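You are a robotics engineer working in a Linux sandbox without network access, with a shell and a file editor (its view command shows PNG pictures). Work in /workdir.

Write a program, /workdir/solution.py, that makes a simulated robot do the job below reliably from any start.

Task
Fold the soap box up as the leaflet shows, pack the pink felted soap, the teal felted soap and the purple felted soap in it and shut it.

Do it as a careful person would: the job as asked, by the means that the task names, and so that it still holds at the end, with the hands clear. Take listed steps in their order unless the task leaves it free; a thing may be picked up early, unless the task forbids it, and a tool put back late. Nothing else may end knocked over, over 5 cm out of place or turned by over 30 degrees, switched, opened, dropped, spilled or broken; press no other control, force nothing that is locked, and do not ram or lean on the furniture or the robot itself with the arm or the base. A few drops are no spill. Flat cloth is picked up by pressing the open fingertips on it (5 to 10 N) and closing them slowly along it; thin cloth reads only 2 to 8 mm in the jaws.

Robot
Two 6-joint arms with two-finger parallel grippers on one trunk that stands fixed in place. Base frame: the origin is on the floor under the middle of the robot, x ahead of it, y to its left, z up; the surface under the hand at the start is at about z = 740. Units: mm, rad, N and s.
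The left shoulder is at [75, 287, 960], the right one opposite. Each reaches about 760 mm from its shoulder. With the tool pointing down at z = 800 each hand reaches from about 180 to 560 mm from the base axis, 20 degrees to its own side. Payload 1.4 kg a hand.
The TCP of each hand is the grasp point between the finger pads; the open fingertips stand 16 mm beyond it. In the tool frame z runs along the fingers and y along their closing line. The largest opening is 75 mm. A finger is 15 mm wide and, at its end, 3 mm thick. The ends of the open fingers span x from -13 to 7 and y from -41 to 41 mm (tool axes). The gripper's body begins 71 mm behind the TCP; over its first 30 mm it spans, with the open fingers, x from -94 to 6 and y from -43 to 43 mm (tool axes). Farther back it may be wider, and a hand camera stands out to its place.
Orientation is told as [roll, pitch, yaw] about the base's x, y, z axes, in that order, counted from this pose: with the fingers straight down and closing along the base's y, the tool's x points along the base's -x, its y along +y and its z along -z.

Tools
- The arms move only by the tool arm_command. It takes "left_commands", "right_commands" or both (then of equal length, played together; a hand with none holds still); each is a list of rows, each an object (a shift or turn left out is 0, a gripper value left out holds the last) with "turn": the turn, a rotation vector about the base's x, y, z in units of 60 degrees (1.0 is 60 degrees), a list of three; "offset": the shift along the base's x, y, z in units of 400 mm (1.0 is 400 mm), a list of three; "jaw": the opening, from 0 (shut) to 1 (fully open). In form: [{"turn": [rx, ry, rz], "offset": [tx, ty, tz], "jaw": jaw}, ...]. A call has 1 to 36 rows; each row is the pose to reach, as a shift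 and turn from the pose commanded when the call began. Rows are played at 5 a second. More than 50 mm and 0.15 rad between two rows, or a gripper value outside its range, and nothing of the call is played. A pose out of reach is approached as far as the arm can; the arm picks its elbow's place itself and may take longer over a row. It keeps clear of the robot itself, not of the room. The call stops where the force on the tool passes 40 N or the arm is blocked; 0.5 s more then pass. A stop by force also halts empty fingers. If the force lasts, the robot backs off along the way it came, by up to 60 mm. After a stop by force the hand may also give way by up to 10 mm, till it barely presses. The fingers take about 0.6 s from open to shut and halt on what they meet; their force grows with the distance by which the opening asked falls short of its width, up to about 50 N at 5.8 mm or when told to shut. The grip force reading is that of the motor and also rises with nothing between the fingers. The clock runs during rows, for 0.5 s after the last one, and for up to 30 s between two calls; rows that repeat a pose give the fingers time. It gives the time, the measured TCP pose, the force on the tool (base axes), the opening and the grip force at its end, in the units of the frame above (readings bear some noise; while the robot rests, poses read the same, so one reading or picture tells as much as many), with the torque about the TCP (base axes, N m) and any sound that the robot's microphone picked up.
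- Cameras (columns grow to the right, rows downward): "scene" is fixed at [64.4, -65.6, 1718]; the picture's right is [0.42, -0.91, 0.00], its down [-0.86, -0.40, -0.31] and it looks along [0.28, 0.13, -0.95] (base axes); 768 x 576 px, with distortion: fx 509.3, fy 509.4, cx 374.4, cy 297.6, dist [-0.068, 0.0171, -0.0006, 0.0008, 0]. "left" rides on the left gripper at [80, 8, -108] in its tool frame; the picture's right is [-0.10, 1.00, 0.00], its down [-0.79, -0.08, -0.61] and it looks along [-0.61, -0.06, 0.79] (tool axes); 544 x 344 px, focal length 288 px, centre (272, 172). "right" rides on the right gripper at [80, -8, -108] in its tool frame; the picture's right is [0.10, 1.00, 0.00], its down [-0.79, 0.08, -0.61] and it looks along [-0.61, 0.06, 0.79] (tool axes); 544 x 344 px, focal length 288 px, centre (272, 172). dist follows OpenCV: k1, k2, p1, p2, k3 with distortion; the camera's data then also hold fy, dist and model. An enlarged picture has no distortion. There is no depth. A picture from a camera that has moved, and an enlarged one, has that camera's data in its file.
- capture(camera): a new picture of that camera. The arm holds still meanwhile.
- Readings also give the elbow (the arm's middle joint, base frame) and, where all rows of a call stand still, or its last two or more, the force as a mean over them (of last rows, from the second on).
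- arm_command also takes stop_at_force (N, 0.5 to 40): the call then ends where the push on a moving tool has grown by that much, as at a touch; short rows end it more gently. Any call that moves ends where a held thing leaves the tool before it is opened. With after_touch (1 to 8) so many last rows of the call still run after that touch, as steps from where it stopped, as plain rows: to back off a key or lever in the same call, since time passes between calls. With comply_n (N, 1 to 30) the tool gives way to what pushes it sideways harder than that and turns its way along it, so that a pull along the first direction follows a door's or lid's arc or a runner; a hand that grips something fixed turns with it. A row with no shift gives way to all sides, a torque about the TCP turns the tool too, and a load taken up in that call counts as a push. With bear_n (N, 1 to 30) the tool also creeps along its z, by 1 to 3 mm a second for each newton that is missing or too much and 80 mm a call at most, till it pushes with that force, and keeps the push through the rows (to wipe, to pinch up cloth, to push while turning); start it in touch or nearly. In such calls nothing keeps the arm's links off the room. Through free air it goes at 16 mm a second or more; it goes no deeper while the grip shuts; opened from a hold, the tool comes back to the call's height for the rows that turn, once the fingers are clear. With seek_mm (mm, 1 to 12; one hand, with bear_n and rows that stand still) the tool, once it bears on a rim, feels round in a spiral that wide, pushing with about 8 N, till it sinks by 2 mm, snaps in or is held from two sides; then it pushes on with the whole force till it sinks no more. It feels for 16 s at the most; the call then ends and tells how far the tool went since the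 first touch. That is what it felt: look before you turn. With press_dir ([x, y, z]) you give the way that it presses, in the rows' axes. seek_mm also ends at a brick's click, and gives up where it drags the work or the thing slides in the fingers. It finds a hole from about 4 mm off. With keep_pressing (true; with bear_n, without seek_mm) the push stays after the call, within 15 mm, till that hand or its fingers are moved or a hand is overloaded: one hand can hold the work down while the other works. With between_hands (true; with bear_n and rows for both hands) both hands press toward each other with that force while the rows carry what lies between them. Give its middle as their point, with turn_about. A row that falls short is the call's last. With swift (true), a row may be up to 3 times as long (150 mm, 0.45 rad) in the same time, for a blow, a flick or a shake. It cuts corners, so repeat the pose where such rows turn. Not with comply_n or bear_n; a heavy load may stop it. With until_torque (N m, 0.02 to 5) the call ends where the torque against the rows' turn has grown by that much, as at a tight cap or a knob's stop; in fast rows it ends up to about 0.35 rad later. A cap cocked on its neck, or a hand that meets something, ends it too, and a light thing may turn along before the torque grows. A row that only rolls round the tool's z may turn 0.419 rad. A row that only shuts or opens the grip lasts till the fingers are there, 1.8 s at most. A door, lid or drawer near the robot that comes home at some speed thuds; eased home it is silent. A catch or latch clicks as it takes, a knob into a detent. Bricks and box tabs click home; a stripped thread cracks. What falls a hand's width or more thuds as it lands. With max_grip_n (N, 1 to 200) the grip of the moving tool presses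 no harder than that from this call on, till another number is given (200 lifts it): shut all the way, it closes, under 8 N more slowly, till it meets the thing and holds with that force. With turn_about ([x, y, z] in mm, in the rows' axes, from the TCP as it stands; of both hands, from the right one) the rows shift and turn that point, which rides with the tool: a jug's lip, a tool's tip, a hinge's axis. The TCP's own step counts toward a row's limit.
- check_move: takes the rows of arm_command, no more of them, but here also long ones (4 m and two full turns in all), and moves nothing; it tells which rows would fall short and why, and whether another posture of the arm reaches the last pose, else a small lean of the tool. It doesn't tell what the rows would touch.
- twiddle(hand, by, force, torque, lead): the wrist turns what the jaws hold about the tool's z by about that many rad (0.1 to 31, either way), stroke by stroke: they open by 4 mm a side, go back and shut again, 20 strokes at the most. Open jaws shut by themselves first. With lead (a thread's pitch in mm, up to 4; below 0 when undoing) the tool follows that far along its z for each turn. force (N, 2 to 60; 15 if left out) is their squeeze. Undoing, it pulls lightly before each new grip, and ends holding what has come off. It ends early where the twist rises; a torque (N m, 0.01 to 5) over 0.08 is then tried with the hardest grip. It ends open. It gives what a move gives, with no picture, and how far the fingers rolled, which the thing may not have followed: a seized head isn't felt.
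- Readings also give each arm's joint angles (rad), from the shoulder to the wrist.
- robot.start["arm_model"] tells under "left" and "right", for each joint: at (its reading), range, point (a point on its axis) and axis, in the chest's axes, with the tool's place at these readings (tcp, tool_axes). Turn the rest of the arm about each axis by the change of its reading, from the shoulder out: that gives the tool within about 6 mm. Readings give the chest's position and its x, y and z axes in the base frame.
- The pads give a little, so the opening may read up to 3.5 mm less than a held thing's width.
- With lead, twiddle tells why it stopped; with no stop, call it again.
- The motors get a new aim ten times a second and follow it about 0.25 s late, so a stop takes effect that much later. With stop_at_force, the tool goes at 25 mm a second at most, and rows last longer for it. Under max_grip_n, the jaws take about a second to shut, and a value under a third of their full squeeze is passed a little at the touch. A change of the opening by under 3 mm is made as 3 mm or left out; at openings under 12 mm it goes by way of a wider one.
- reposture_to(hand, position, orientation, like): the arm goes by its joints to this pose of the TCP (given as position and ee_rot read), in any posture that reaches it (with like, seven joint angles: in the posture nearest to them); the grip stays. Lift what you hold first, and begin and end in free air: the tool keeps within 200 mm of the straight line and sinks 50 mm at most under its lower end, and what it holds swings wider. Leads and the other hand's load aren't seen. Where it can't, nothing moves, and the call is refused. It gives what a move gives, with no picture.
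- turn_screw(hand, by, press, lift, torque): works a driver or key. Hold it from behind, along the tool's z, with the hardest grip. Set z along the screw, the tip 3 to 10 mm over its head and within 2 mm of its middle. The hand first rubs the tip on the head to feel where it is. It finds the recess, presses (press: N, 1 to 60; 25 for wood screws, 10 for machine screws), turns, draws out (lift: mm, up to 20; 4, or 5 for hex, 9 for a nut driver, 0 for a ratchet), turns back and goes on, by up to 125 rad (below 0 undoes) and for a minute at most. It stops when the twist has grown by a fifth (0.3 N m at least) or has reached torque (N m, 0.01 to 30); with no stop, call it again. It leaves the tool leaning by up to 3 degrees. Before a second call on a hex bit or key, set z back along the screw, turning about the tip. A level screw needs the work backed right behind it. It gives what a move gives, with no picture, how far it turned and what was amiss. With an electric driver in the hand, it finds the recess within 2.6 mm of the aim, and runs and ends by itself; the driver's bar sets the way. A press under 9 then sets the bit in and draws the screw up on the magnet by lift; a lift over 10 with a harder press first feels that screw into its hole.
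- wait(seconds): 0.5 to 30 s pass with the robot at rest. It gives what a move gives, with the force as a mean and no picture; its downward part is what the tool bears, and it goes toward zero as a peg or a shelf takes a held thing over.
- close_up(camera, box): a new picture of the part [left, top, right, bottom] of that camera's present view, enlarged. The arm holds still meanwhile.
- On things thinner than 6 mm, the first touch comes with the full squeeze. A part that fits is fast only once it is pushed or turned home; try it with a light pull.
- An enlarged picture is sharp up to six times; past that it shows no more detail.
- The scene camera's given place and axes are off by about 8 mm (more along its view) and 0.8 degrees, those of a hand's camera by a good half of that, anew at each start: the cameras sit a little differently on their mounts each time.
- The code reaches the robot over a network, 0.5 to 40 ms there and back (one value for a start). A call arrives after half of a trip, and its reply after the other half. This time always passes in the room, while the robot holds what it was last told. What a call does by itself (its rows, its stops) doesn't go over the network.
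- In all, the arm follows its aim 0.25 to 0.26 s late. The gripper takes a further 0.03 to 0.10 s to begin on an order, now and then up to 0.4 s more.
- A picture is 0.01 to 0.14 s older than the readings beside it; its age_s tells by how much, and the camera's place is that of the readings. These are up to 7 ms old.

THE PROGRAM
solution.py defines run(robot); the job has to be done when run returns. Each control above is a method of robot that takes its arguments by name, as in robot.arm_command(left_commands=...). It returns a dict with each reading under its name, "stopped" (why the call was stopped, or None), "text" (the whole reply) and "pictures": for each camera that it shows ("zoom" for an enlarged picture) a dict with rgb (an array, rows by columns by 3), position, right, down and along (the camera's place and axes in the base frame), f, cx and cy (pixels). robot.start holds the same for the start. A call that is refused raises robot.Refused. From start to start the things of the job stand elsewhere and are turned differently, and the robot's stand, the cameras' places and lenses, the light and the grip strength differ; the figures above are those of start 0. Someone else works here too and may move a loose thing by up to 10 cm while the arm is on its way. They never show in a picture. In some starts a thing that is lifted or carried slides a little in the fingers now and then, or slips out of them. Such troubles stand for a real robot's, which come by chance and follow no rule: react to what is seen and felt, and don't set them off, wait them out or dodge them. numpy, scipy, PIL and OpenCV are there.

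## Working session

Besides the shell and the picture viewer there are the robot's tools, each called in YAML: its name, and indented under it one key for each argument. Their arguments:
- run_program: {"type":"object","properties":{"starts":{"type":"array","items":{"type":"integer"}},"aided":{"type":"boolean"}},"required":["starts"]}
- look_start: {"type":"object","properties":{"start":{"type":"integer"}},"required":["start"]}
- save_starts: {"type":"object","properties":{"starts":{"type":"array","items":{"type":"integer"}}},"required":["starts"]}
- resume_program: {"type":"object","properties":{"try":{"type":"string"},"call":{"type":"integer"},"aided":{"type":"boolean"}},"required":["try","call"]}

Start 0 reads:
t: 0.0
left_position: [260.7, 78.0, 995.7]
left_ee_rot: [-0.01, 0.002, -0.002]
left_contact_force: [0.4, -0.5, -0.5]
left_moment: [-0.01, 0.01, -0.02]
left_gripper_width: 75.0
left_gripper_force: 0.1
left_joint angles: [0.733, 0.218, 0.0, 1.52, 1.398, 1.56, 0.73]
left_elbow: [117.9, 247.9, 1217.9]
right_position: [378.4, -178.9, 953.2]
right_ee_rot: [0.009, -0.003, -0.002]
right_contact_force: [0.4, -0.2, -0.2]
right_moment: [0.02, 0.0, -0.02]
right_gripper_width: 75.0
right_gripper_force: 0.1
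right_joint angles: [0.319, 0.422, 0.0, 1.417, 1.297, 1.564, 0.321]
right_elbow: [182.0, -260.0, 1201.1]
chest position: [0.0, 0.1, 960.0]
chest axes: [[1.0, -0.0002, 0.0], [0.0002, 1.0, 0.0], [0.0, 0.0, 1.0]]
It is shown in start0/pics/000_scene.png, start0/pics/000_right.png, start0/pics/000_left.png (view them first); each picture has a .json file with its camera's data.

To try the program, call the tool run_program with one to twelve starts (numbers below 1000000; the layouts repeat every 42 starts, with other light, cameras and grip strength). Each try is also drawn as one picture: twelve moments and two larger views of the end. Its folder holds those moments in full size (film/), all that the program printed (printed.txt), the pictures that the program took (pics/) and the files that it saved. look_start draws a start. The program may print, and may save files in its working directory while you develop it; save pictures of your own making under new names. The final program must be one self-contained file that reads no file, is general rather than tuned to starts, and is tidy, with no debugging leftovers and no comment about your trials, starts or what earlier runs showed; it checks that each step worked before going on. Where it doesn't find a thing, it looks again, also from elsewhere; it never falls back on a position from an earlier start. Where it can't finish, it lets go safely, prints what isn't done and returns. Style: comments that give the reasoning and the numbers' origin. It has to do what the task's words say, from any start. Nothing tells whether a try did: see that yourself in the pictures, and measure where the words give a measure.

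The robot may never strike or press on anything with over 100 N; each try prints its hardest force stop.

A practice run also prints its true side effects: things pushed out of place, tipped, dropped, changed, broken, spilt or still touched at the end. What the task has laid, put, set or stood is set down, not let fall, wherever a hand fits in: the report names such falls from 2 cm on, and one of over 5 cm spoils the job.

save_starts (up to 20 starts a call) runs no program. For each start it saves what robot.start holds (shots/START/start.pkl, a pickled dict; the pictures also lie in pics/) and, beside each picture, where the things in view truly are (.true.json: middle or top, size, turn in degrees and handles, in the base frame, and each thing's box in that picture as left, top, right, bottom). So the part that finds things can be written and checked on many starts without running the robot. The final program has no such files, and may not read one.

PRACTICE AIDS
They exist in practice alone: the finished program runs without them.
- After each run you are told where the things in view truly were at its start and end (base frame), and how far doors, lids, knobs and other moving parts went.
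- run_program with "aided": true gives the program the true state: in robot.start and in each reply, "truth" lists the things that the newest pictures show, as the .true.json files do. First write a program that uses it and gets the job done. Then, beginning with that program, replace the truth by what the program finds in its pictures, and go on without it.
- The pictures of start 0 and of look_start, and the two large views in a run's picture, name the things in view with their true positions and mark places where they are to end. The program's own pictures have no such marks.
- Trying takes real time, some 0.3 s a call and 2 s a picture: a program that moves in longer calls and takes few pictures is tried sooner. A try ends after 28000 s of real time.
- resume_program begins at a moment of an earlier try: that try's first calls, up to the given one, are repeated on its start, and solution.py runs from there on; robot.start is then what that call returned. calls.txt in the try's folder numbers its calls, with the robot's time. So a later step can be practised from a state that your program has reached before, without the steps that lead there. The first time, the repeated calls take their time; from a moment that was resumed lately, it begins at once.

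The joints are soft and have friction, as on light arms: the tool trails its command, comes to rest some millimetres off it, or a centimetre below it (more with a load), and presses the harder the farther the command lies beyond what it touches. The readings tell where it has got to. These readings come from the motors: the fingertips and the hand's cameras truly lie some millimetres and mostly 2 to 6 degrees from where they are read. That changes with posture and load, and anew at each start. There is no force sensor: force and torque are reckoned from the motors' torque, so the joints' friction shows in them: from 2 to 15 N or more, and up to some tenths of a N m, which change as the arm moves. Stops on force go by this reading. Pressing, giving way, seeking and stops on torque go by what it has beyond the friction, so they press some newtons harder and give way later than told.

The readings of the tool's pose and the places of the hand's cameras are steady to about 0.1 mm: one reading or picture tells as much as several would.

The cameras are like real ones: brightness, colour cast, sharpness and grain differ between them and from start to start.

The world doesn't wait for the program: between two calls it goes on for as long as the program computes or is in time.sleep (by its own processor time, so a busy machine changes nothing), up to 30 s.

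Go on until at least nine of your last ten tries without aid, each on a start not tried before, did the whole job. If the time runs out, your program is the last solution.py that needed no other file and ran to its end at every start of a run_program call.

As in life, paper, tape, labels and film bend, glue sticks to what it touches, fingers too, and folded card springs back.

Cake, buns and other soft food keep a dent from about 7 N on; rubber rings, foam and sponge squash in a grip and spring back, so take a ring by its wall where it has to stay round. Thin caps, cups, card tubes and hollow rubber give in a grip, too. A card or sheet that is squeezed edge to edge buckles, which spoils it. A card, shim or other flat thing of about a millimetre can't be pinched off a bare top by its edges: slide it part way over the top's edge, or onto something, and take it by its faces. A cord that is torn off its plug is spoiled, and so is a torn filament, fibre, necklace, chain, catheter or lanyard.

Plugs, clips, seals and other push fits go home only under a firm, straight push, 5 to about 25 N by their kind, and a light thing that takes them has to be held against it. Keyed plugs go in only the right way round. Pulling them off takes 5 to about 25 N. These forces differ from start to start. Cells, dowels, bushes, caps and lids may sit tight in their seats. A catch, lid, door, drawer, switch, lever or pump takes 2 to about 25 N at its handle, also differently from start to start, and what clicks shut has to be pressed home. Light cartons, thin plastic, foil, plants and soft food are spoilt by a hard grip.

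```bash
cd /workdir; ls -laR . | head -50; cat start0/pics/*.json; nproc; free -g; python3 --version
```

```text
.:
total 16
drwxr-xr-x  4 agent agent 4096 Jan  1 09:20 .
drwxr-xr-x 22 root  root  4096 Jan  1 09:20 ..
drwxr-xr-x  2 agent agent 4096 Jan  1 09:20 pics
drwxr-xr-x  3 agent agent 4096 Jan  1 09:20 start0

./pics:
total 8
drwxr-xr-x 2 agent agent 4096 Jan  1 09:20 .
drwxr-xr-x 4 agent agent 4096 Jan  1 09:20 ..

./start0:
total 12
drwxr-xr-x 3 agent agent 4096 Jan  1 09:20 .
drwxr-xr-x 4 agent agent 4096 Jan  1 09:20 ..
drwxr-xr-x 2 agent agent 4096 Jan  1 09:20 pics

./start0/pics:
total 1256
drwxr-xr-x 2 agent agent   4096 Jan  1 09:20 .
drwxr-xr-x 3 agent agent   4096 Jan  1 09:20 ..
-rw-r--r-- 1 agent agent    196 Jan  1  1970 000_left.json
-rw-r--r-- 1 agent agent 290636 Jan  1  1970 000_left.png
-rw-r--r-- 1 agent agent    196 Jan  1  1970 000_right.json
-rw-r--r-- 1 agent agent 265759 Jan  1  1970 000_right.png
-rw-r--r-- 1 agent agent    273 Jan  1  1970 000_scene.json
-rw-r--r-- 1 agent agent 706173 Jan  1  1970 000_scene.png
{"position": [181.0, 87.2, 1103.8], "right": [0.0993, 0.995, -0.0126], "down": [0.7875, -0.0709, 0.6121], "along": [0.6082, -0.0707, -0.7906], "f": 288.5, "cx": 272.0, "cy": 172.0, "age_s": 0.029}{"position": [298.1, -186.8, 1060.2], "right": [-0.0962, 0.9953, 0.0075], "down": [0.7842, 0.0711, 0.6164], "along": [0.613, 0.0651, -0.7874], "f": 288.5, "cx": 272.0, "cy": 172.0, "age_s": 0.034}{"position": [64.4, -65.6, 1718.0], "right": [0.4174, -0.9087, 0.0], "down": [-0.8629, -0.3964, -0.3134], "along": [0.2848, 0.1308, -0.9496], "f": 509.3, "cx": 374.4, "cy": 297.6, "fy": 509.4, "dist": [-0.068, 0.0171, -0.0006, 0.0008, 0], "model": "radial", "age_s": 0.039}2
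               total        used        free      shared  buff/cache   available
Mem:               3           0           3           0           0           3
Swap:              0           0           0
Python 3.13.15
```

View /workdir/start0/pics/000_scene.png

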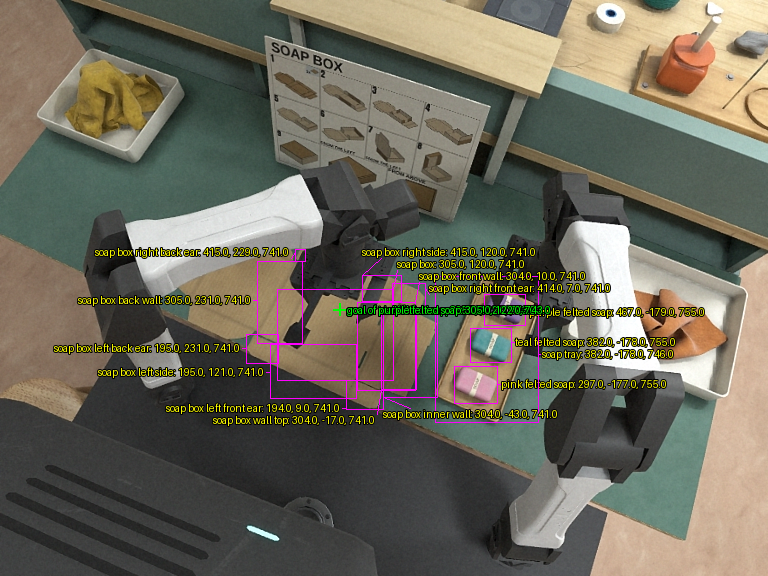

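View /workdir/start0/pics/000_right.png

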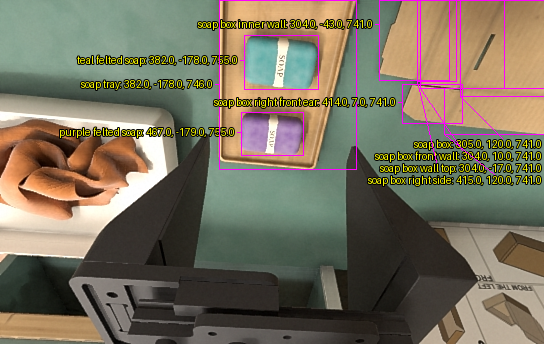

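View /workdir/start0/pics/000_left.png

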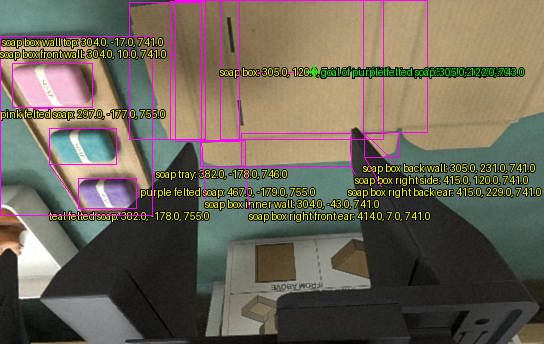

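save_starts:
  starts: [0,1,2,3,4,5,6,7,8,9,10,11,12,13,14,15,16,17,18,19]

```text
shots/0: start.pkl, pics/000_scene.true.json, pics/000_right.true.json, pics/000_left.true.json
shots/1: start.pkl, pics/000_scene.true.json, pics/000_right.true.json, pics/000_left.true.json
shots/2: start.pkl, pics/000_scene.true.json, pics/000_right.true.json, pics/000_left.true.json
shots/3: start.pkl, pics/000_scene.true.json, pics/000_right.true.json, pics/000_left.true.json
shots/4: start.pkl, pics/000_scene.true.json, pics/000_right.true.json, pics/000_left.true.json
shots/5: start.pkl, pics/000_scene.true.json, pics/000_right.true.json, pics/000_left.true.json
shots/6: start.pkl, pics/000_scene.true.json, pics/000_right.true.json, pics/000_left.true.json
shots/7: start.pkl, pics/000_scene.true.json, pics/000_right.true.json, pics/000_left.true.json
shots/8: start.pkl, pics/000_scene.true.json, pics/000_right.true.json, pics/000_left.true.json
shots/9: start.pkl, pics/000_scene.true.json, pics/000_right.true.json, pics/000_left.true.json
shots/10: start.pkl, pics/000_scene.true.json, pics/000_right.true.json, pics/000_left.true.json
shots/11: start.pkl, pics/000_scene.true.json, pics/000_right.true.json, pics/000_left.true.json
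shots/12: start.pkl, pics/000_scene.true.json, pics/000_right.true.json, pics/000_left.true.json
shots/13: start.pkl, pics/000_scene.true.json, pics/000_right.true.json, pics/000_left.true.json
shots/14: start.pkl, pics/000_scene.true.json, pics/000_right.true.json, pics/000_left.true.json
shots/15: start.pkl, pics/000_scene.true.json, pics/000_right.true.json, pics/000_left.true.json
shots/16: start.pkl, pics/000_scene.true.json, pics/000_right.true.json, pics/000_left.true.json
shots/17: start.pkl, pics/000_scene.true.json, pics/000_right.true.json, pics/000_left.true.json
shots/18: start.pkl, pics/000_scene.true.json, pics/000_right.true.json, pics/000_left.true.json
shots/19: start.pkl, pics/000_scene.true.json, pics/000_right.true.json, pics/000_left.true.json
```

```bash
cd /workdir; ls -R shots | head -30; cat shots/0/pics/000_scene.true.json; python3 -c "
import pickle
d=pickle.load(open('shots/0/start.pkl','rb'))
for k,v in d.items():
    if k=='pictures':
        for c,p in v.items(): print(c,{a:(b if a!='rgb' else b.shape) for a,b in p.items()})
    else: print(k,':',v)
"; pip list 2>/dev/null
```

```text
shots:
0
1
10
11
12
13
14
15
16
17
18
19
2
3
4
5
6
7
8
9

shots/0:
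pics
start.pkl

shots/0/pics:
000_left.json
000_left.png
000_left.true.json
{"time_s": 0.0, "things": [{"name": "soap box", "centre": [305.0, 120.0, 741.0], "size": [173.0, 173.0, 3.0], "yaw": 0.0, "tilt": 0, "foot_top_z": [740.0, 743.0], "box": [277, 289, 393, 380]}, {"name": "pink felted soap", "centre": [297.0, -177.0, 755.0], "size": [74.0, 48.0, 23.0], "yaw": -91.0, "tilt": 0, "foot_top_z": [744.0, 767.0], "box": [454, 366, 497, 403]}, {"name": "soap box inside", "top": [305.0, 122.0, 743.0], "size": [146.0, 136.0], "yaw": 0.0}, {"name": "teal felted soap", "centre": [382.0, -178.0, 755.0], "size": [74.0, 48.0, 23.0], "yaw": -91.0, "tilt": 0, "foot_top_z": [744.0, 767.0], "box": [470, 328, 511, 362]}, {"name": "purple felted soap", "centre": [467.0, -179.0, 755.0], "size": [74.0, 48.0, 23.0], "yaw": -91.0, "tilt": 0, "foot_top_z": [744.0, 767.0], "box": [484, 294, 525, 325]}, {"name": "soap tray", "centre": [382.0, -178.0, 746.0], "size": [130.0, 270.0, 12.0], "yaw": -91.0, "tilt": 0, "foot_top_z": [740.0, 752.0], "box": [435, 276, 538, 422]}, {"name": "soap box left side", "centre": [195.0, 121.0, 741.0], "moves": "turns", "axis": [0.01, 1.0, 0.0], "pivot": [218.0, 121.0, 741.0], "now": -0.0, "shut_open": [90.0, 0.0], "box": [270, 344, 356, 398]}, {"name": "soap box inner wall", "centre": [304.0, -43.0, 741.0], "handles": [[304.0, -58.0, 741.0]], "moves": "turns", "axis": [-1.0, 0.01, 0.0], "pivot": [304.0, -20.0, 741.0], "now": 0.0, "shut_open": [90.0, 0.0], "box": [383, 313, 437, 397]}, {"name": "soap box front wall", "centre": [304.0, 10.0, 741.0], "moves": "turns", "axis": [-1.0, 0.01, 0.0], "pivot": [304.0, 34.0, 741.0], "now": -0.0, "shut_open": [90.0, 0.0], "box": [357, 302, 415, 390]}, {"name": "soap box left front ear", "centre": [194.0, 9.0, 741.0], "handles":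 [[204.0, -14.0, 741.0]], "moves": "turns", "axis": [-1.0, 0.01, 0.0], "pivot": [194.0, 38.0, 741.0], "now": -0.0, "shut_open": [90.0, 0.0], "box": [346, 380, 383, 409]}, {"name": "soap box wall top", "centre": [304.0, -17.0, 741.0], "moves": "turns", "axis": [-1.0, 0.01, 0.0], "pivot": [304.0, -13.0, 741.0], "now": -0.0, "shut_open": [90.0, 0.0], "box": [381, 312, 416, 389]}, {"name": "soap box right front ear", "centre": [414.0, 7.0, 741.0], "handles": [[410.0, -15.0, 741.0]], "moves": "turns", "axis": [-1.0, 0.01, 0.0], "pivot": [415.0, 37.0, 741.0], "now": -0.0, "shut_open": [90.0, 0.0], "box": [392, 283, 425, 312]}, {"name": "soap box back wall", "centre": [305.0, 231.0, 741.0], "moves": "turns", "axis": [1.0, -0.01, 0.0], "pivot": [305.0, 207.0, 741.0], "now": -0.0, "shut_open": [90.0, 0.0], "box": [257, 261, 302, 343]}, {"name": "soap box right side", "centre": [415.0, 120.0, 741.0], "moves": "turns", "axis": [-0.01, -1.0, 0.0], "pivot": [391.0, 120.0, 741.0], "now": 0.0, "shut_open": [90.0, 0.0], "box": [362, 275, 401, 301]}, {"name": "soap box left back ear", "centre": [195.0, 231.0, 741.0], "handles": [[205.0, 251.0, 741.0]], "moves": "turns", "axis": [1.0, -0.01, 0.0], "pivot": [195.0, 204.0, 741.0], "now": 0.0, "shut_open": [90.0, 0.0], "box": [246, 334, 278, 363]}, {"name": "soap box right back ear", "centre": [415.0, 229.0, 741.0], "handles": [[411.0, 250.0, 741.0]], "moves": "turns", "axis": [1.0, -0.01, 0.0], "pivot": [416.0, 203.0, 741.0], "now": 0.0, "shut_open": [90.0, 0.0], "box": [295, 249, 305, 261]}]}stopped : None
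text : t: 0.0
left_position: [260.7, 78.0, 995.7]
left_ee_rot: [-0.01, 0.002, -0.002]
left_contact_force: [0.4, -0.5, -0.5]
left_moment: [-0.01, 0.01, -0.02]
left_gripper_width: 75.0
left_gripper_force: 0.1
left_joint angles: [0.733, 0.218, 0.0, 1.52, 1.398, 1.56, 0.73]
left_elbow: [117.9, 247.9, 1217.9]
right_position: [378.4, -178.9, 953.2]
right_ee_rot: [0.009, -0.003, -0.002]
right_contact_force: [0.4, -0.2, -0.2]
right_moment: [0.02, 0.0, -0.02]
right_gripper_width: 75.0
right_gripper_force: 0.1
right_joint angles: [0.319, 0.422, 0.0, 1.417, 1.297, 1.564, 0.321]
right_elbow: [182.0, -260.0, 1201.1]
chest position: [0.0, 0.1, 960.0]
chest axes: [[1.0, -0.0002, 0.0], [0.0002, 1.0, 0.0], [0.0, 0.0, 1.0]]
t : 0.0
left_position : [260.7, 78.0, 995.7]
left_ee_rot : [-0.01, 0.002, -0.002]
left_contact_force : [0.4, -0.5, -0.5]
left_moment : [-0.01, 0.01, -0.02]
left_gripper_width : 75.0
left_gripper_force : 0.1
left_joint angles : [0.733, 0.218, 0.0, 1.52, 1.398, 1.56, 0.73]
left_elbow : [117.9, 247.9, 1217.9]
right_position : [378.4, -178.9, 953.2]
right_ee_rot : [0.009, -0.003, -0.002]
right_contact_force : [0.4, -0.2, -0.2]
right_moment : [0.02, 0.0, -0.02]
right_gripper_width : 75.0
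right_gripper_force : 0.1
right_joint angles : [0.319, 0.422, 0.0, 1.417, 1.297, 1.564, 0.321]
right_elbow : [182.0, -260.0, 1201.1]
chest position : [0.0, 0.1, 960.0]
chest axes : [[1.0, -0.0002, 0.0], [0.0002, 1.0, 0.0], [0.0, 0.0, 1.0]]
scene {'position': array([  64.4,  -65.6, 1718. ]), 'right': array([ 0.4174, -0.9087,  0.    ]), 'down': array([-0.8629, -0.3964, -0.3134]), 'along': array([ 0.2848,  0.1308, -0.9496]), 'f': 509.3, 'cx': 374.4, 'cy': 297.6, 'fy': 509.4, 'dist': array([-0.068 ,  0.0171, -0.0006,  0.0008,  0.    ]), 'model': 'radial', 'age_s': 0.039, 'rgb': (576, 768, 3)}
right {'position': array([ 298.1, -186.8, 1060.2]), 'right': array([-0.0962,  0.9953,  0.0075]), 'down': array([0.7842, 0.0711, 0.6164]), 'along': array([ 0.613 ,  0.0651, -0.7874]), 'f': 288.5, 'cx': 272.0, 'cy': 172.0, 'age_s': 0.034, 'rgb': (344, 544, 3)}
left {'position': array([ 181. ,   87.2, 1103.8]), 'right': array([ 0.0993,  0.995 , -0.0126]), 'down': array([ 0.7875, -0.0709,  0.6121]), 'along': array([ 0.6082, -0.0707, -0.7906]), 'f': 288.5, 'cx': 272.0, 'cy': 172.0, 'age_s': 0.029, 'rgb': (344, 544, 3)}
arm_model : {'left': {'at': [0.73217, 0.21869, 0.0, 1.51948, 1.39783, 1.56102, 0.73042], 'range': [[-2.58309, 3.01942], [-1.53589, 2.05949], [0.0, 0.0], [0.03491, 3.05433], [-1.53589, 1.53589], [0.03491, 3.10669], [-2.05949, 2.05949]], 'point': [[60.0, 300.0, -40.9], [74.9, 286.6, 0.0], [74.9, 286.6, 0.0], [117.5, 248.3, 257.7], [304.6, 80.1, 276.0], [334.3, 53.5, 202.3], [304.8, 79.5, 166.7]], 'axis': [[0.0, 0.0, -1.0], [0.6685, 0.7437, 0.0], [0.0, 0.0, 0.0], [0.6685, 0.7437, 0.0], [0.6685, 0.7437, 0.0], [0.7437, -0.6685, 0.0056], [0.0024, 0.011, 0.9999]], 'slides': [False, False, False, False, False, False, False], 'tcp': [260.5, 78.1, 35.8], 'tool_axes': [[-1.0, 0.0019, 0.0024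], [0.0018, 0.9999, -0.011], [-0.0024, -0.011, -0.9999]]}, 'right': {'at': [0.3194, 0.42289, 0.0, 1.41651, 1.29608, 1.56329, 0.32079], 'range': [[-2.58309, 3.01942], [-1.53589, 2.05949], [0.0, 0.0], [0.03491, 3.05433], [-1.53589, 1.53589], [0.03491, 3.10669], [-2.05949, 2.05949]], 'point': [[60.0, -300.0, -40.9], [79.0, -293.7, 0.0], [79.0, -293.7, 0.0], [181.9, -259.7, 240.7], [421.2, -180.5, 233.6], [459.2, -168.0, 159.8], [421.8, -180.0, 124.3]], 'axis': [[0.0, 0.0, 1.0], [-0.3141, 0.9494, 0.0], [0.0, 0.0, 0.0], [-0.3141, 0.9494, 0.0], [-0.3141, 0.9494, 0.0], [-0.9494, -0.3141, -0.0061], [0.0034, 0.0091, -1.0]], 'slides': [False, False, False, False, False, False, False], 'tcp': [378.2, -178.8, -6.9], 'tool_axes': [[-1.0, 0.0012, -0.0034], [0.0012, 1.0, 0.0091], [0.0034, 0.0091, -1.0]]}}
```

save_starts:
  starts: [20,21,22,23,24,25,26,27,28,29,30,31,32,33,34,35,36,37,38,39]

```text
shots/20: start.pkl, pics/000_scene.true.json, pics/000_right.true.json, pics/000_left.true.json
shots/21: start.pkl, pics/000_scene.true.json, pics/000_right.true.json, pics/000_left.true.json
shots/22: start.pkl, pics/000_scene.true.json, pics/000_right.true.json, pics/000_left.true.json
shots/23: start.pkl, pics/000_scene.true.json, pics/000_right.true.json, pics/000_left.true.json
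shots/24: start.pkl, pics/000_scene.true.json, pics/000_right.true.json, pics/000_left.true.json
shots/25: start.pkl, pics/000_scene.true.json, pics/000_right.true.json, pics/000_left.true.json
shots/26: start.pkl, pics/000_scene.true.json, pics/000_right.true.json, pics/000_left.true.json
shots/27: start.pkl, pics/000_scene.true.json, pics/000_right.true.json, pics/000_left.true.json
shots/28: start.pkl, pics/000_scene.true.json, pics/000_right.true.json, pics/000_left.true.json
shots/29: start.pkl, pics/000_scene.true.json, pics/000_right.true.json, pics/000_left.true.json
shots/30: start.pkl, pics/000_scene.true.json, pics/000_right.true.json, pics/000_left.true.json
shots/31: start.pkl, pics/000_scene.true.json, pics/000_right.true.json, pics/000_left.true.json
shots/32: start.pkl, pics/000_scene.true.json, pics/000_right.true.json, pics/000_left.true.json
shots/33: start.pkl, pics/000_scene.true.json, pics/000_right.true.json, pics/000_left.true.json
shots/34: start.pkl, pics/000_scene.true.json, pics/000_right.true.json, pics/000_left.true.json
shots/35: start.pkl, pics/000_scene.true.json, pics/000_right.true.json, pics/000_left.true.json
shots/36: start.pkl, pics/000_scene.true.json, pics/000_right.true.json, pics/000_left.true.json
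shots/37: start.pkl, pics/000_scene.true.json, pics/000_right.true.json, pics/000_left.true.json
shots/38: start.pkl, pics/000_scene.true.json, pics/000_right.true.json, pics/000_left.true.json
shots/39: start.pkl, pics/000_scene.true.json, pics/000_right.true.json, pics/000_left.true.json
```

save_starts:
  starts: [40,41]

```text
shots/40: start.pkl, pics/000_scene.true.json, pics/000_right.true.json, pics/000_left.true.json
shots/41: start.pkl, pics/000_scene.true.json, pics/000_right.true.json, pics/000_left.true.json
```

```bash
cd /workdir; mkdir -p tmp; python3 -c "
import pickle,json,numpy as np
from PIL import Image
ims=[]
for s in range(42):
    d=pickle.load(open(f'shots/{s}/start.pkl','rb'))
    t=json.load(open(f'shots/{s}/pics/000_scene.true.json'))['things']
    T={x['name']:x for x in t}
    b=T.get('soap box')
    print(s,b and (b['centre'],b['size'],b['yaw']),T.get('soap box inside',{}).get('size'),[(k.split()[0],v['centre'][:2],v['yaw']) for k,v in T.items() if 'felted' in k or 'tray' in k], [v['size'] for k,v in T.items() if 'felted' in k][:1])
    ims.append(d['pictures']['scene']['rgb'])
for j in range(0,12,6):
    m=np.vstack([np.hstack(ims[j+i*3:j+i*3+3]) for i in range(2)])
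    Image.fromarray(m).save(f'tmp/m{j}.png')
"; python3 -c "
import cv2,scipy,numpy;print(cv2.__version__,scipy.__version__,numpy.__version__)
try:
    import matplotlib;print('mpl')
except Exception as e:print(e)
try:
    import mujoco;print('mj')
except Exception as e:print(e)"
```

```text
0 ([305.0, 120.0, 741.0], [173.0, 173.0, 3.0], 0.0) [146.0, 136.0] [('pink', [297.0, -177.0], -91.0), ('teal', [382.0, -178.0], -91.0), ('purple', [467.0, -179.0], -91.0), ('soap', [382.0, -178.0], -91.0)] [[74.0, 48.0, 23.0]]
1 ([519.0, 224.0, 741.0], [173.0, 173.0, 3.0], 12.0) [146.0, 136.0] [('pink', [481.0, -103.0], -173.0), ('teal', [492.0, -188.0], -173.0), ('purple', [503.0, -272.0], -173.0), ('soap', [492.0, -188.0], -173.0)] [[74.0, 48.0, 23.0]]
2 ([417.0, 170.0, 741.0], [173.0, 173.0, 3.0], 13.0) [146.0, 136.0] [('pink', [354.0, -104.0], 177.0), ('teal', [349.0, -188.0], 177.0), ('purple', [344.0, -273.0], 177.0), ('soap', [349.0, -188.0], 177.0)] [[74.0, 48.0, 23.0]]
3 ([380.0, 135.0, 741.0], [173.0, 173.0, 3.0], 21.0) [146.0, 136.0] [('pink', [326.0, -362.0], 13.0), ('teal', [308.0, -279.0], 13.0), ('purple', [289.0, -196.0], 13.0), ('soap', [308.0, -279.0], 13.0)] [[74.0, 48.0, 23.0]]
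4 ([302.0, 13.0, 741.0], [173.0, 173.0, 3.0], -21.0) [146.0, 136.0] [('pink', [301.0, -274.0], -83.0), ('teal', [386.0, -264.0], -83.0), ('purple', [470.0, -254.0], -83.0), ('soap', [386.0, -264.0], -83.0)] [[74.0, 48.0, 23.0]]
5 ([396.0, 147.0, 741.0], [173.0, 173.0, 3.0], -29.0) [146.0, 136.0] [('pink', [349.0, -156.0], -95.0), ('teal', [434.0, -164.0], -95.0), ('purple', [519.0, -171.0], -95.0)] [[74.0, 48.0, 23.0]]
6 ([403.0, 215.0, 741.0], [173.0, 173.0, 3.0], 20.0) [146.0, 136.0] [('pink', [352.0, -141.0], -68.0), ('teal', [431.0, -108.0], -68.0), ('purple', [509.0, -76.0], -68.0), ('soap', [431.0, -108.0], -68.0)] [[74.0, 48.0, 23.0]]
7 ([487.0, 129.0, 741.0], [173.0, 173.0, 3.0], 32.0) [146.0, 136.0] [('pink', [469.0, -190.0], -84.0), ('teal', [554.0, -181.0], -84.0), ('purple', [638.0, -172.0], -84.0)] [[74.0, 48.0, 23.0]]
8 ([384.0, -4.0, 741.0], [173.0, 173.0, 3.0], -4.0) [146.0, 136.0] [('pink', [686.0, -262.0], 93.0), ('teal', [601.0, -267.0], 93.0), ('purple', [516.0, -272.0], 93.0)] [[74.0, 48.0, 23.0]]
9 ([351.0, 162.0, 741.0], [173.0, 173.0, 3.0], -2.0) [146.0, 136.0] [('pink', [365.0, -110.0], -104.0), ('teal', [448.0, -131.0], -104.0), ('purple', [530.0, -152.0], -104.0), ('soap', [448.0, -131.0], -104.0)] [[74.0, 48.0, 23.0]]
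10 ([384.0, 286.0, 741.0], [173.0, 173.0, 3.0], -6.0) [146.0, 136.0] [('pink', [277.0, -59.0], -82.0), ('teal', [361.0, -46.0], -82.0), ('purple', [445.0, -34.0], -82.0), ('soap', [361.0, -46.0], -82.0)] [[74.0, 48.0, 23.0]]
11 ([545.0, 94.0, 741.0], [173.0, 173.0, 3.0], 29.0) [146.0, 136.0] [('pink', [507.0, -360.0], 11.0), ('teal', [492.0, -277.0], 11.0), ('purple', [476.0, -193.0], 11.0), ('soap', [492.0, -277.0], 11.0)] [[74.0, 48.0, 23.0]]
12 ([430.0, 87.0, 741.0], [173.0, 173.0, 3.0], 3.0) [146.0, 136.0] [('pink', [366.0, -332.0], 0.0), ('teal', [365.0, -247.0], 0.0), ('purple', [365.0, -162.0], 0.0), ('soap', [365.0, -247.0], 0.0)] [[74.0, 48.0, 23.0]]
13 ([420.0, 207.0, 741.0], [173.0, 173.0, 3.0], 7.0) [146.0, 136.0] [('pink', [362.0, -72.0], -97.0), ('teal', [446.0, -82.0], -97.0), ('purple', [531.0, -92.0], -97.0)] [[74.0, 48.0, 23.0]]
14 ([487.0, 94.0, 741.0], [173.0, 173.0, 3.0], -12.0) [146.0, 136.0] [('pink', [407.0, -402.0], 6.0), ('teal', [398.0, -317.0], 6.0), ('purple', [390.0, -232.0], 6.0), ('soap', [398.0, -317.0], 6.0)] [[74.0, 48.0, 23.0]]
15 ([345.0, 225.0, 741.0], [173.0, 173.0, 3.0], -24.0) [146.0, 136.0] [('pink', [300.0, -65.0], -90.0), ('teal', [385.0, -65.0], -90.0), ('purple', [470.0, -65.0], -90.0)] [[74.0, 48.0, 23.0]]
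16 ([538.0, 225.0, 741.0], [173.0, 173.0, 3.0], 16.0) [146.0, 136.0] [('pink', [462.0, -111.0], -96.0), ('teal', [547.0, -120.0], -96.0), ('purple', [631.0, -129.0], -96.0)] [[74.0, 48.0, 23.0]]
17 ([477.0, 161.0, 741.0], [173.0, 173.0, 3.0], 7.0) [146.0, 136.0] [('pink', [679.0, -150.0], 87.0), ('teal', [594.0, -145.0], 87.0), ('purple', [509.0, -140.0], 87.0), ('soap', [594.0, -145.0], 87.0)] [[74.0, 48.0, 23.0]]
18 ([376.0, 223.0, 741.0], [173.0, 173.0, 3.0], 6.0) [146.0, 136.0] [('pink', [392.0, -99.0], -94.0), ('teal', [477.0, -104.0], -94.0), ('purple', [562.0, -109.0], -94.0)] [[74.0, 48.0, 23.0]]
19 ([413.0, 176.0, 741.0], [173.0, 173.0, 3.0], -7.0) [146.0, 136.0] [('pink', [439.0, -92.0], 161.0), ('teal', [411.0, -172.0], 161.0), ('purple', [383.0, -252.0], 161.0), ('soap', [411.0, -172.0], 161.0)] [[74.0, 48.0, 23.0]]
20 ([387.0, 31.0, 741.0], [173.0, 173.0, 3.0], 33.0) [146.0, 136.0] [('pink', [250.0, -245.0], -95.0), ('teal', [335.0, -252.0], -95.0), ('purple', [420.0, -260.0], -95.0), ('soap', [335.0, -252.0], -95.0)] [[74.0, 48.0, 23.0]]
21 ([307.0, 229.0, 741.0], [173.0, 173.0, 3.0], -4.0) [146.0, 136.0] [('pink', [302.0, -86.0], -172.0), ('teal', [314.0, -170.0], -172.0), ('purple', [325.0, -254.0], -172.0), ('soap', [314.0, -170.0], -172.0)] [[74.0, 48.0, 23.0]]
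22 ([472.0, 132.0, 741.0], [173.0, 173.0, 3.0], 21.0) [146.0, 136.0] [('pink', [437.0, -185.0], 161.0), ('teal', [409.0, -266.0], 161.0), ('purple', [382.0, -346.0], 161.0), ('soap', [409.0, -266.0], 161.0)] [[74.0, 48.0, 23.0]]
23 ([373.0, 82.0, 741.0], [173.0, 173.0, 3.0], 27.0) [146.0, 136.0] [('pink', [282.0, -200.0], 174.0), ('teal', [273.0, -284.0], 174.0), ('purple', [264.0, -369.0], 174.0), ('soap', [273.0, -284.0], 174.0)] [[74.0, 48.0, 23.0]]
24 ([389.0, 152.0, 741.0], [173.0, 173.0, 3.0], 15.0) [146.0, 136.0] [('pink', [295.0, -86.0], 159.0), ('teal', [265.0, -165.0], 159.0), ('purple', [235.0, -244.0], 159.0), ('soap', [265.0, -165.0], 159.0)] [[74.0, 48.0, 23.0]]
25 ([388.0, 188.0, 741.0], [173.0, 173.0, 3.0], -5.0) [146.0, 136.0] [('pink', [485.0, -131.0], -97.0), ('teal', [569.0, -140.0], -97.0), ('purple', [654.0, -150.0], -97.0)] [[74.0, 48.0, 23.0]]
26 ([326.0, 199.0, 741.0], [173.0, 173.0, 3.0], -13.0) [146.0, 136.0] [('pink', [384.0, -164.0], -85.0), ('teal', [468.0, -157.0], -85.0), ('purple', [553.0, -149.0], -85.0)] [[74.0, 48.0, 23.0]]
27 ([475.0, 64.0, 741.0], [173.0, 173.0, 3.0], 13.0) [146.0, 136.0] [('pink', [642.0, -252.0], 89.0), ('teal', [557.0, -249.0], 89.0), ('purple', [472.0, -247.0], 89.0)] [[74.0, 48.0, 23.0]]
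28 ([393.0, 34.0, 741.0], [173.0, 173.0, 3.0], 3.0) [146.0, 136.0] [('pink', [742.0, -239.0], 96.0), ('teal', [657.0, -248.0], 96.0), ('purple', [573.0, -256.0], 96.0)] [[74.0, 48.0, 23.0]]
29 ([406.0, 71.0, 741.0], [173.0, 173.0, 3.0], 9.0) [146.0, 136.0] [('pink', [526.0, -221.0], -103.0), ('teal', [609.0, -240.0], -103.0), ('purple', [691.0, -259.0], -103.0)] [[74.0, 48.0, 23.0]]
30 ([346.0, 91.0, 741.0], [173.0, 173.0, 3.0], 2.0) [146.0, 136.0] [('pink', [259.0, -189.0], -97.0), ('teal', [343.0, -200.0], -97.0), ('purple', [427.0, -211.0], -97.0), ('soap', [343.0, -200.0], -97.0)] [[74.0, 48.0, 23.0]]
31 ([363.0, 178.0, 741.0], [173.0, 173.0, 3.0], -10.0) [146.0, 136.0] [('pink', [452.0, -161.0], -83.0), ('teal', [537.0, -151.0], -83.0), ('purple', [621.0, -140.0], -83.0)] [[74.0, 48.0, 23.0]]
32 ([350.0, 131.0, 741.0], [173.0, 173.0, 3.0], 1.0) [146.0, 136.0] [('pink', [482.0, -149.0], 86.0), ('teal', [398.0, -144.0], 86.0), ('purple', [313.0, -138.0], 86.0), ('soap', [398.0, -144.0], 86.0)] [[74.0, 48.0, 23.0]]
33 ([429.0, 10.0, 741.0], [173.0, 173.0, 3.0], -19.0) [146.0, 136.0] [('pink', [515.0, -318.0], -89.0), ('teal', [600.0, -316.0], -89.0), ('purple', [685.0, -314.0], -89.0)] [[74.0, 48.0, 23.0]]
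34 ([384.0, 141.0, 741.0], [173.0, 173.0, 3.0], 9.0) [146.0, 136.0] [('pink', [308.0, -156.0], -165.0), ('teal', [330.0, -239.0], -165.0), ('purple', [352.0, -321.0], -165.0), ('soap', [330.0, -239.0], -165.0)] [[74.0, 48.0, 23.0]]
35 ([421.0, 87.0, 741.0], [173.0, 173.0, 3.0], 14.0) [146.0, 136.0] [('pink', [425.0, -246.0], 60.0), ('teal', [351.0, -204.0], 60.0), ('purple', [278.0, -162.0], 60.0), ('soap', [351.0, -204.0], 60.0)] [[74.0, 48.0, 23.0]]
36 ([423.0, 169.0, 741.0], [173.0, 173.0, 3.0], 26.0) [146.0, 136.0] [('pink', [416.0, -116.0], 172.0), ('teal', [405.0, -201.0], 172.0), ('purple', [394.0, -285.0], 172.0), ('soap', [405.0, -201.0], 172.0)] [[74.0, 48.0, 23.0]]
37 ([422.0, 200.0, 741.0], [173.0, 173.0, 3.0], 9.0) [146.0, 136.0] [('pink', [514.0, -90.0], 82.0), ('teal', [430.0, -78.0], 82.0), ('purple', [346.0, -66.0], 82.0)] [[74.0, 48.0, 23.0]]
38 ([407.0, 160.0, 741.0], [173.0, 173.0, 3.0], 40.0) [146.0, 136.0] [('pink', [302.0, -121.0], -100.0), ('teal', [385.0, -136.0], -100.0), ('purple', [469.0, -151.0], -100.0), ('soap', [385.0, -136.0], -100.0)] [[74.0, 48.0, 23.0]]
39 ([448.0, 188.0, 741.0], [173.0, 173.0, 3.0], 7.0) [146.0, 136.0] [('pink', [385.0, -114.0], -99.0), ('teal', [469.0, -126.0], -99.0), ('purple', [553.0, -139.0], -99.0), ('soap', [469.0, -126.0], -99.0)] [[74.0, 48.0, 23.0]]
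40 ([418.0, 165.0, 741.0], [173.0, 173.0, 3.0], 11.0) [146.0, 136.0] [('pink', [532.0, -182.0], 97.0), ('teal', [448.0, -192.0], 97.0), ('purple', [364.0, -202.0], 97.0)] [[74.0, 48.0, 23.0]]
41 ([467.0, 166.0, 741.0], [173.0, 173.0, 3.0], 2.0) [146.0, 136.0] [('pink', [458.0, -163.0], -85.0), ('teal', [542.0, -155.0], -85.0), ('purple', [627.0, -147.0], -85.0), ('soap', [542.0, -155.0], -85.0)] [[74.0, 48.0, 23.0]]
4.12.0 1.16.1 2.3.5
No module named 'matplotlib'
mj
```

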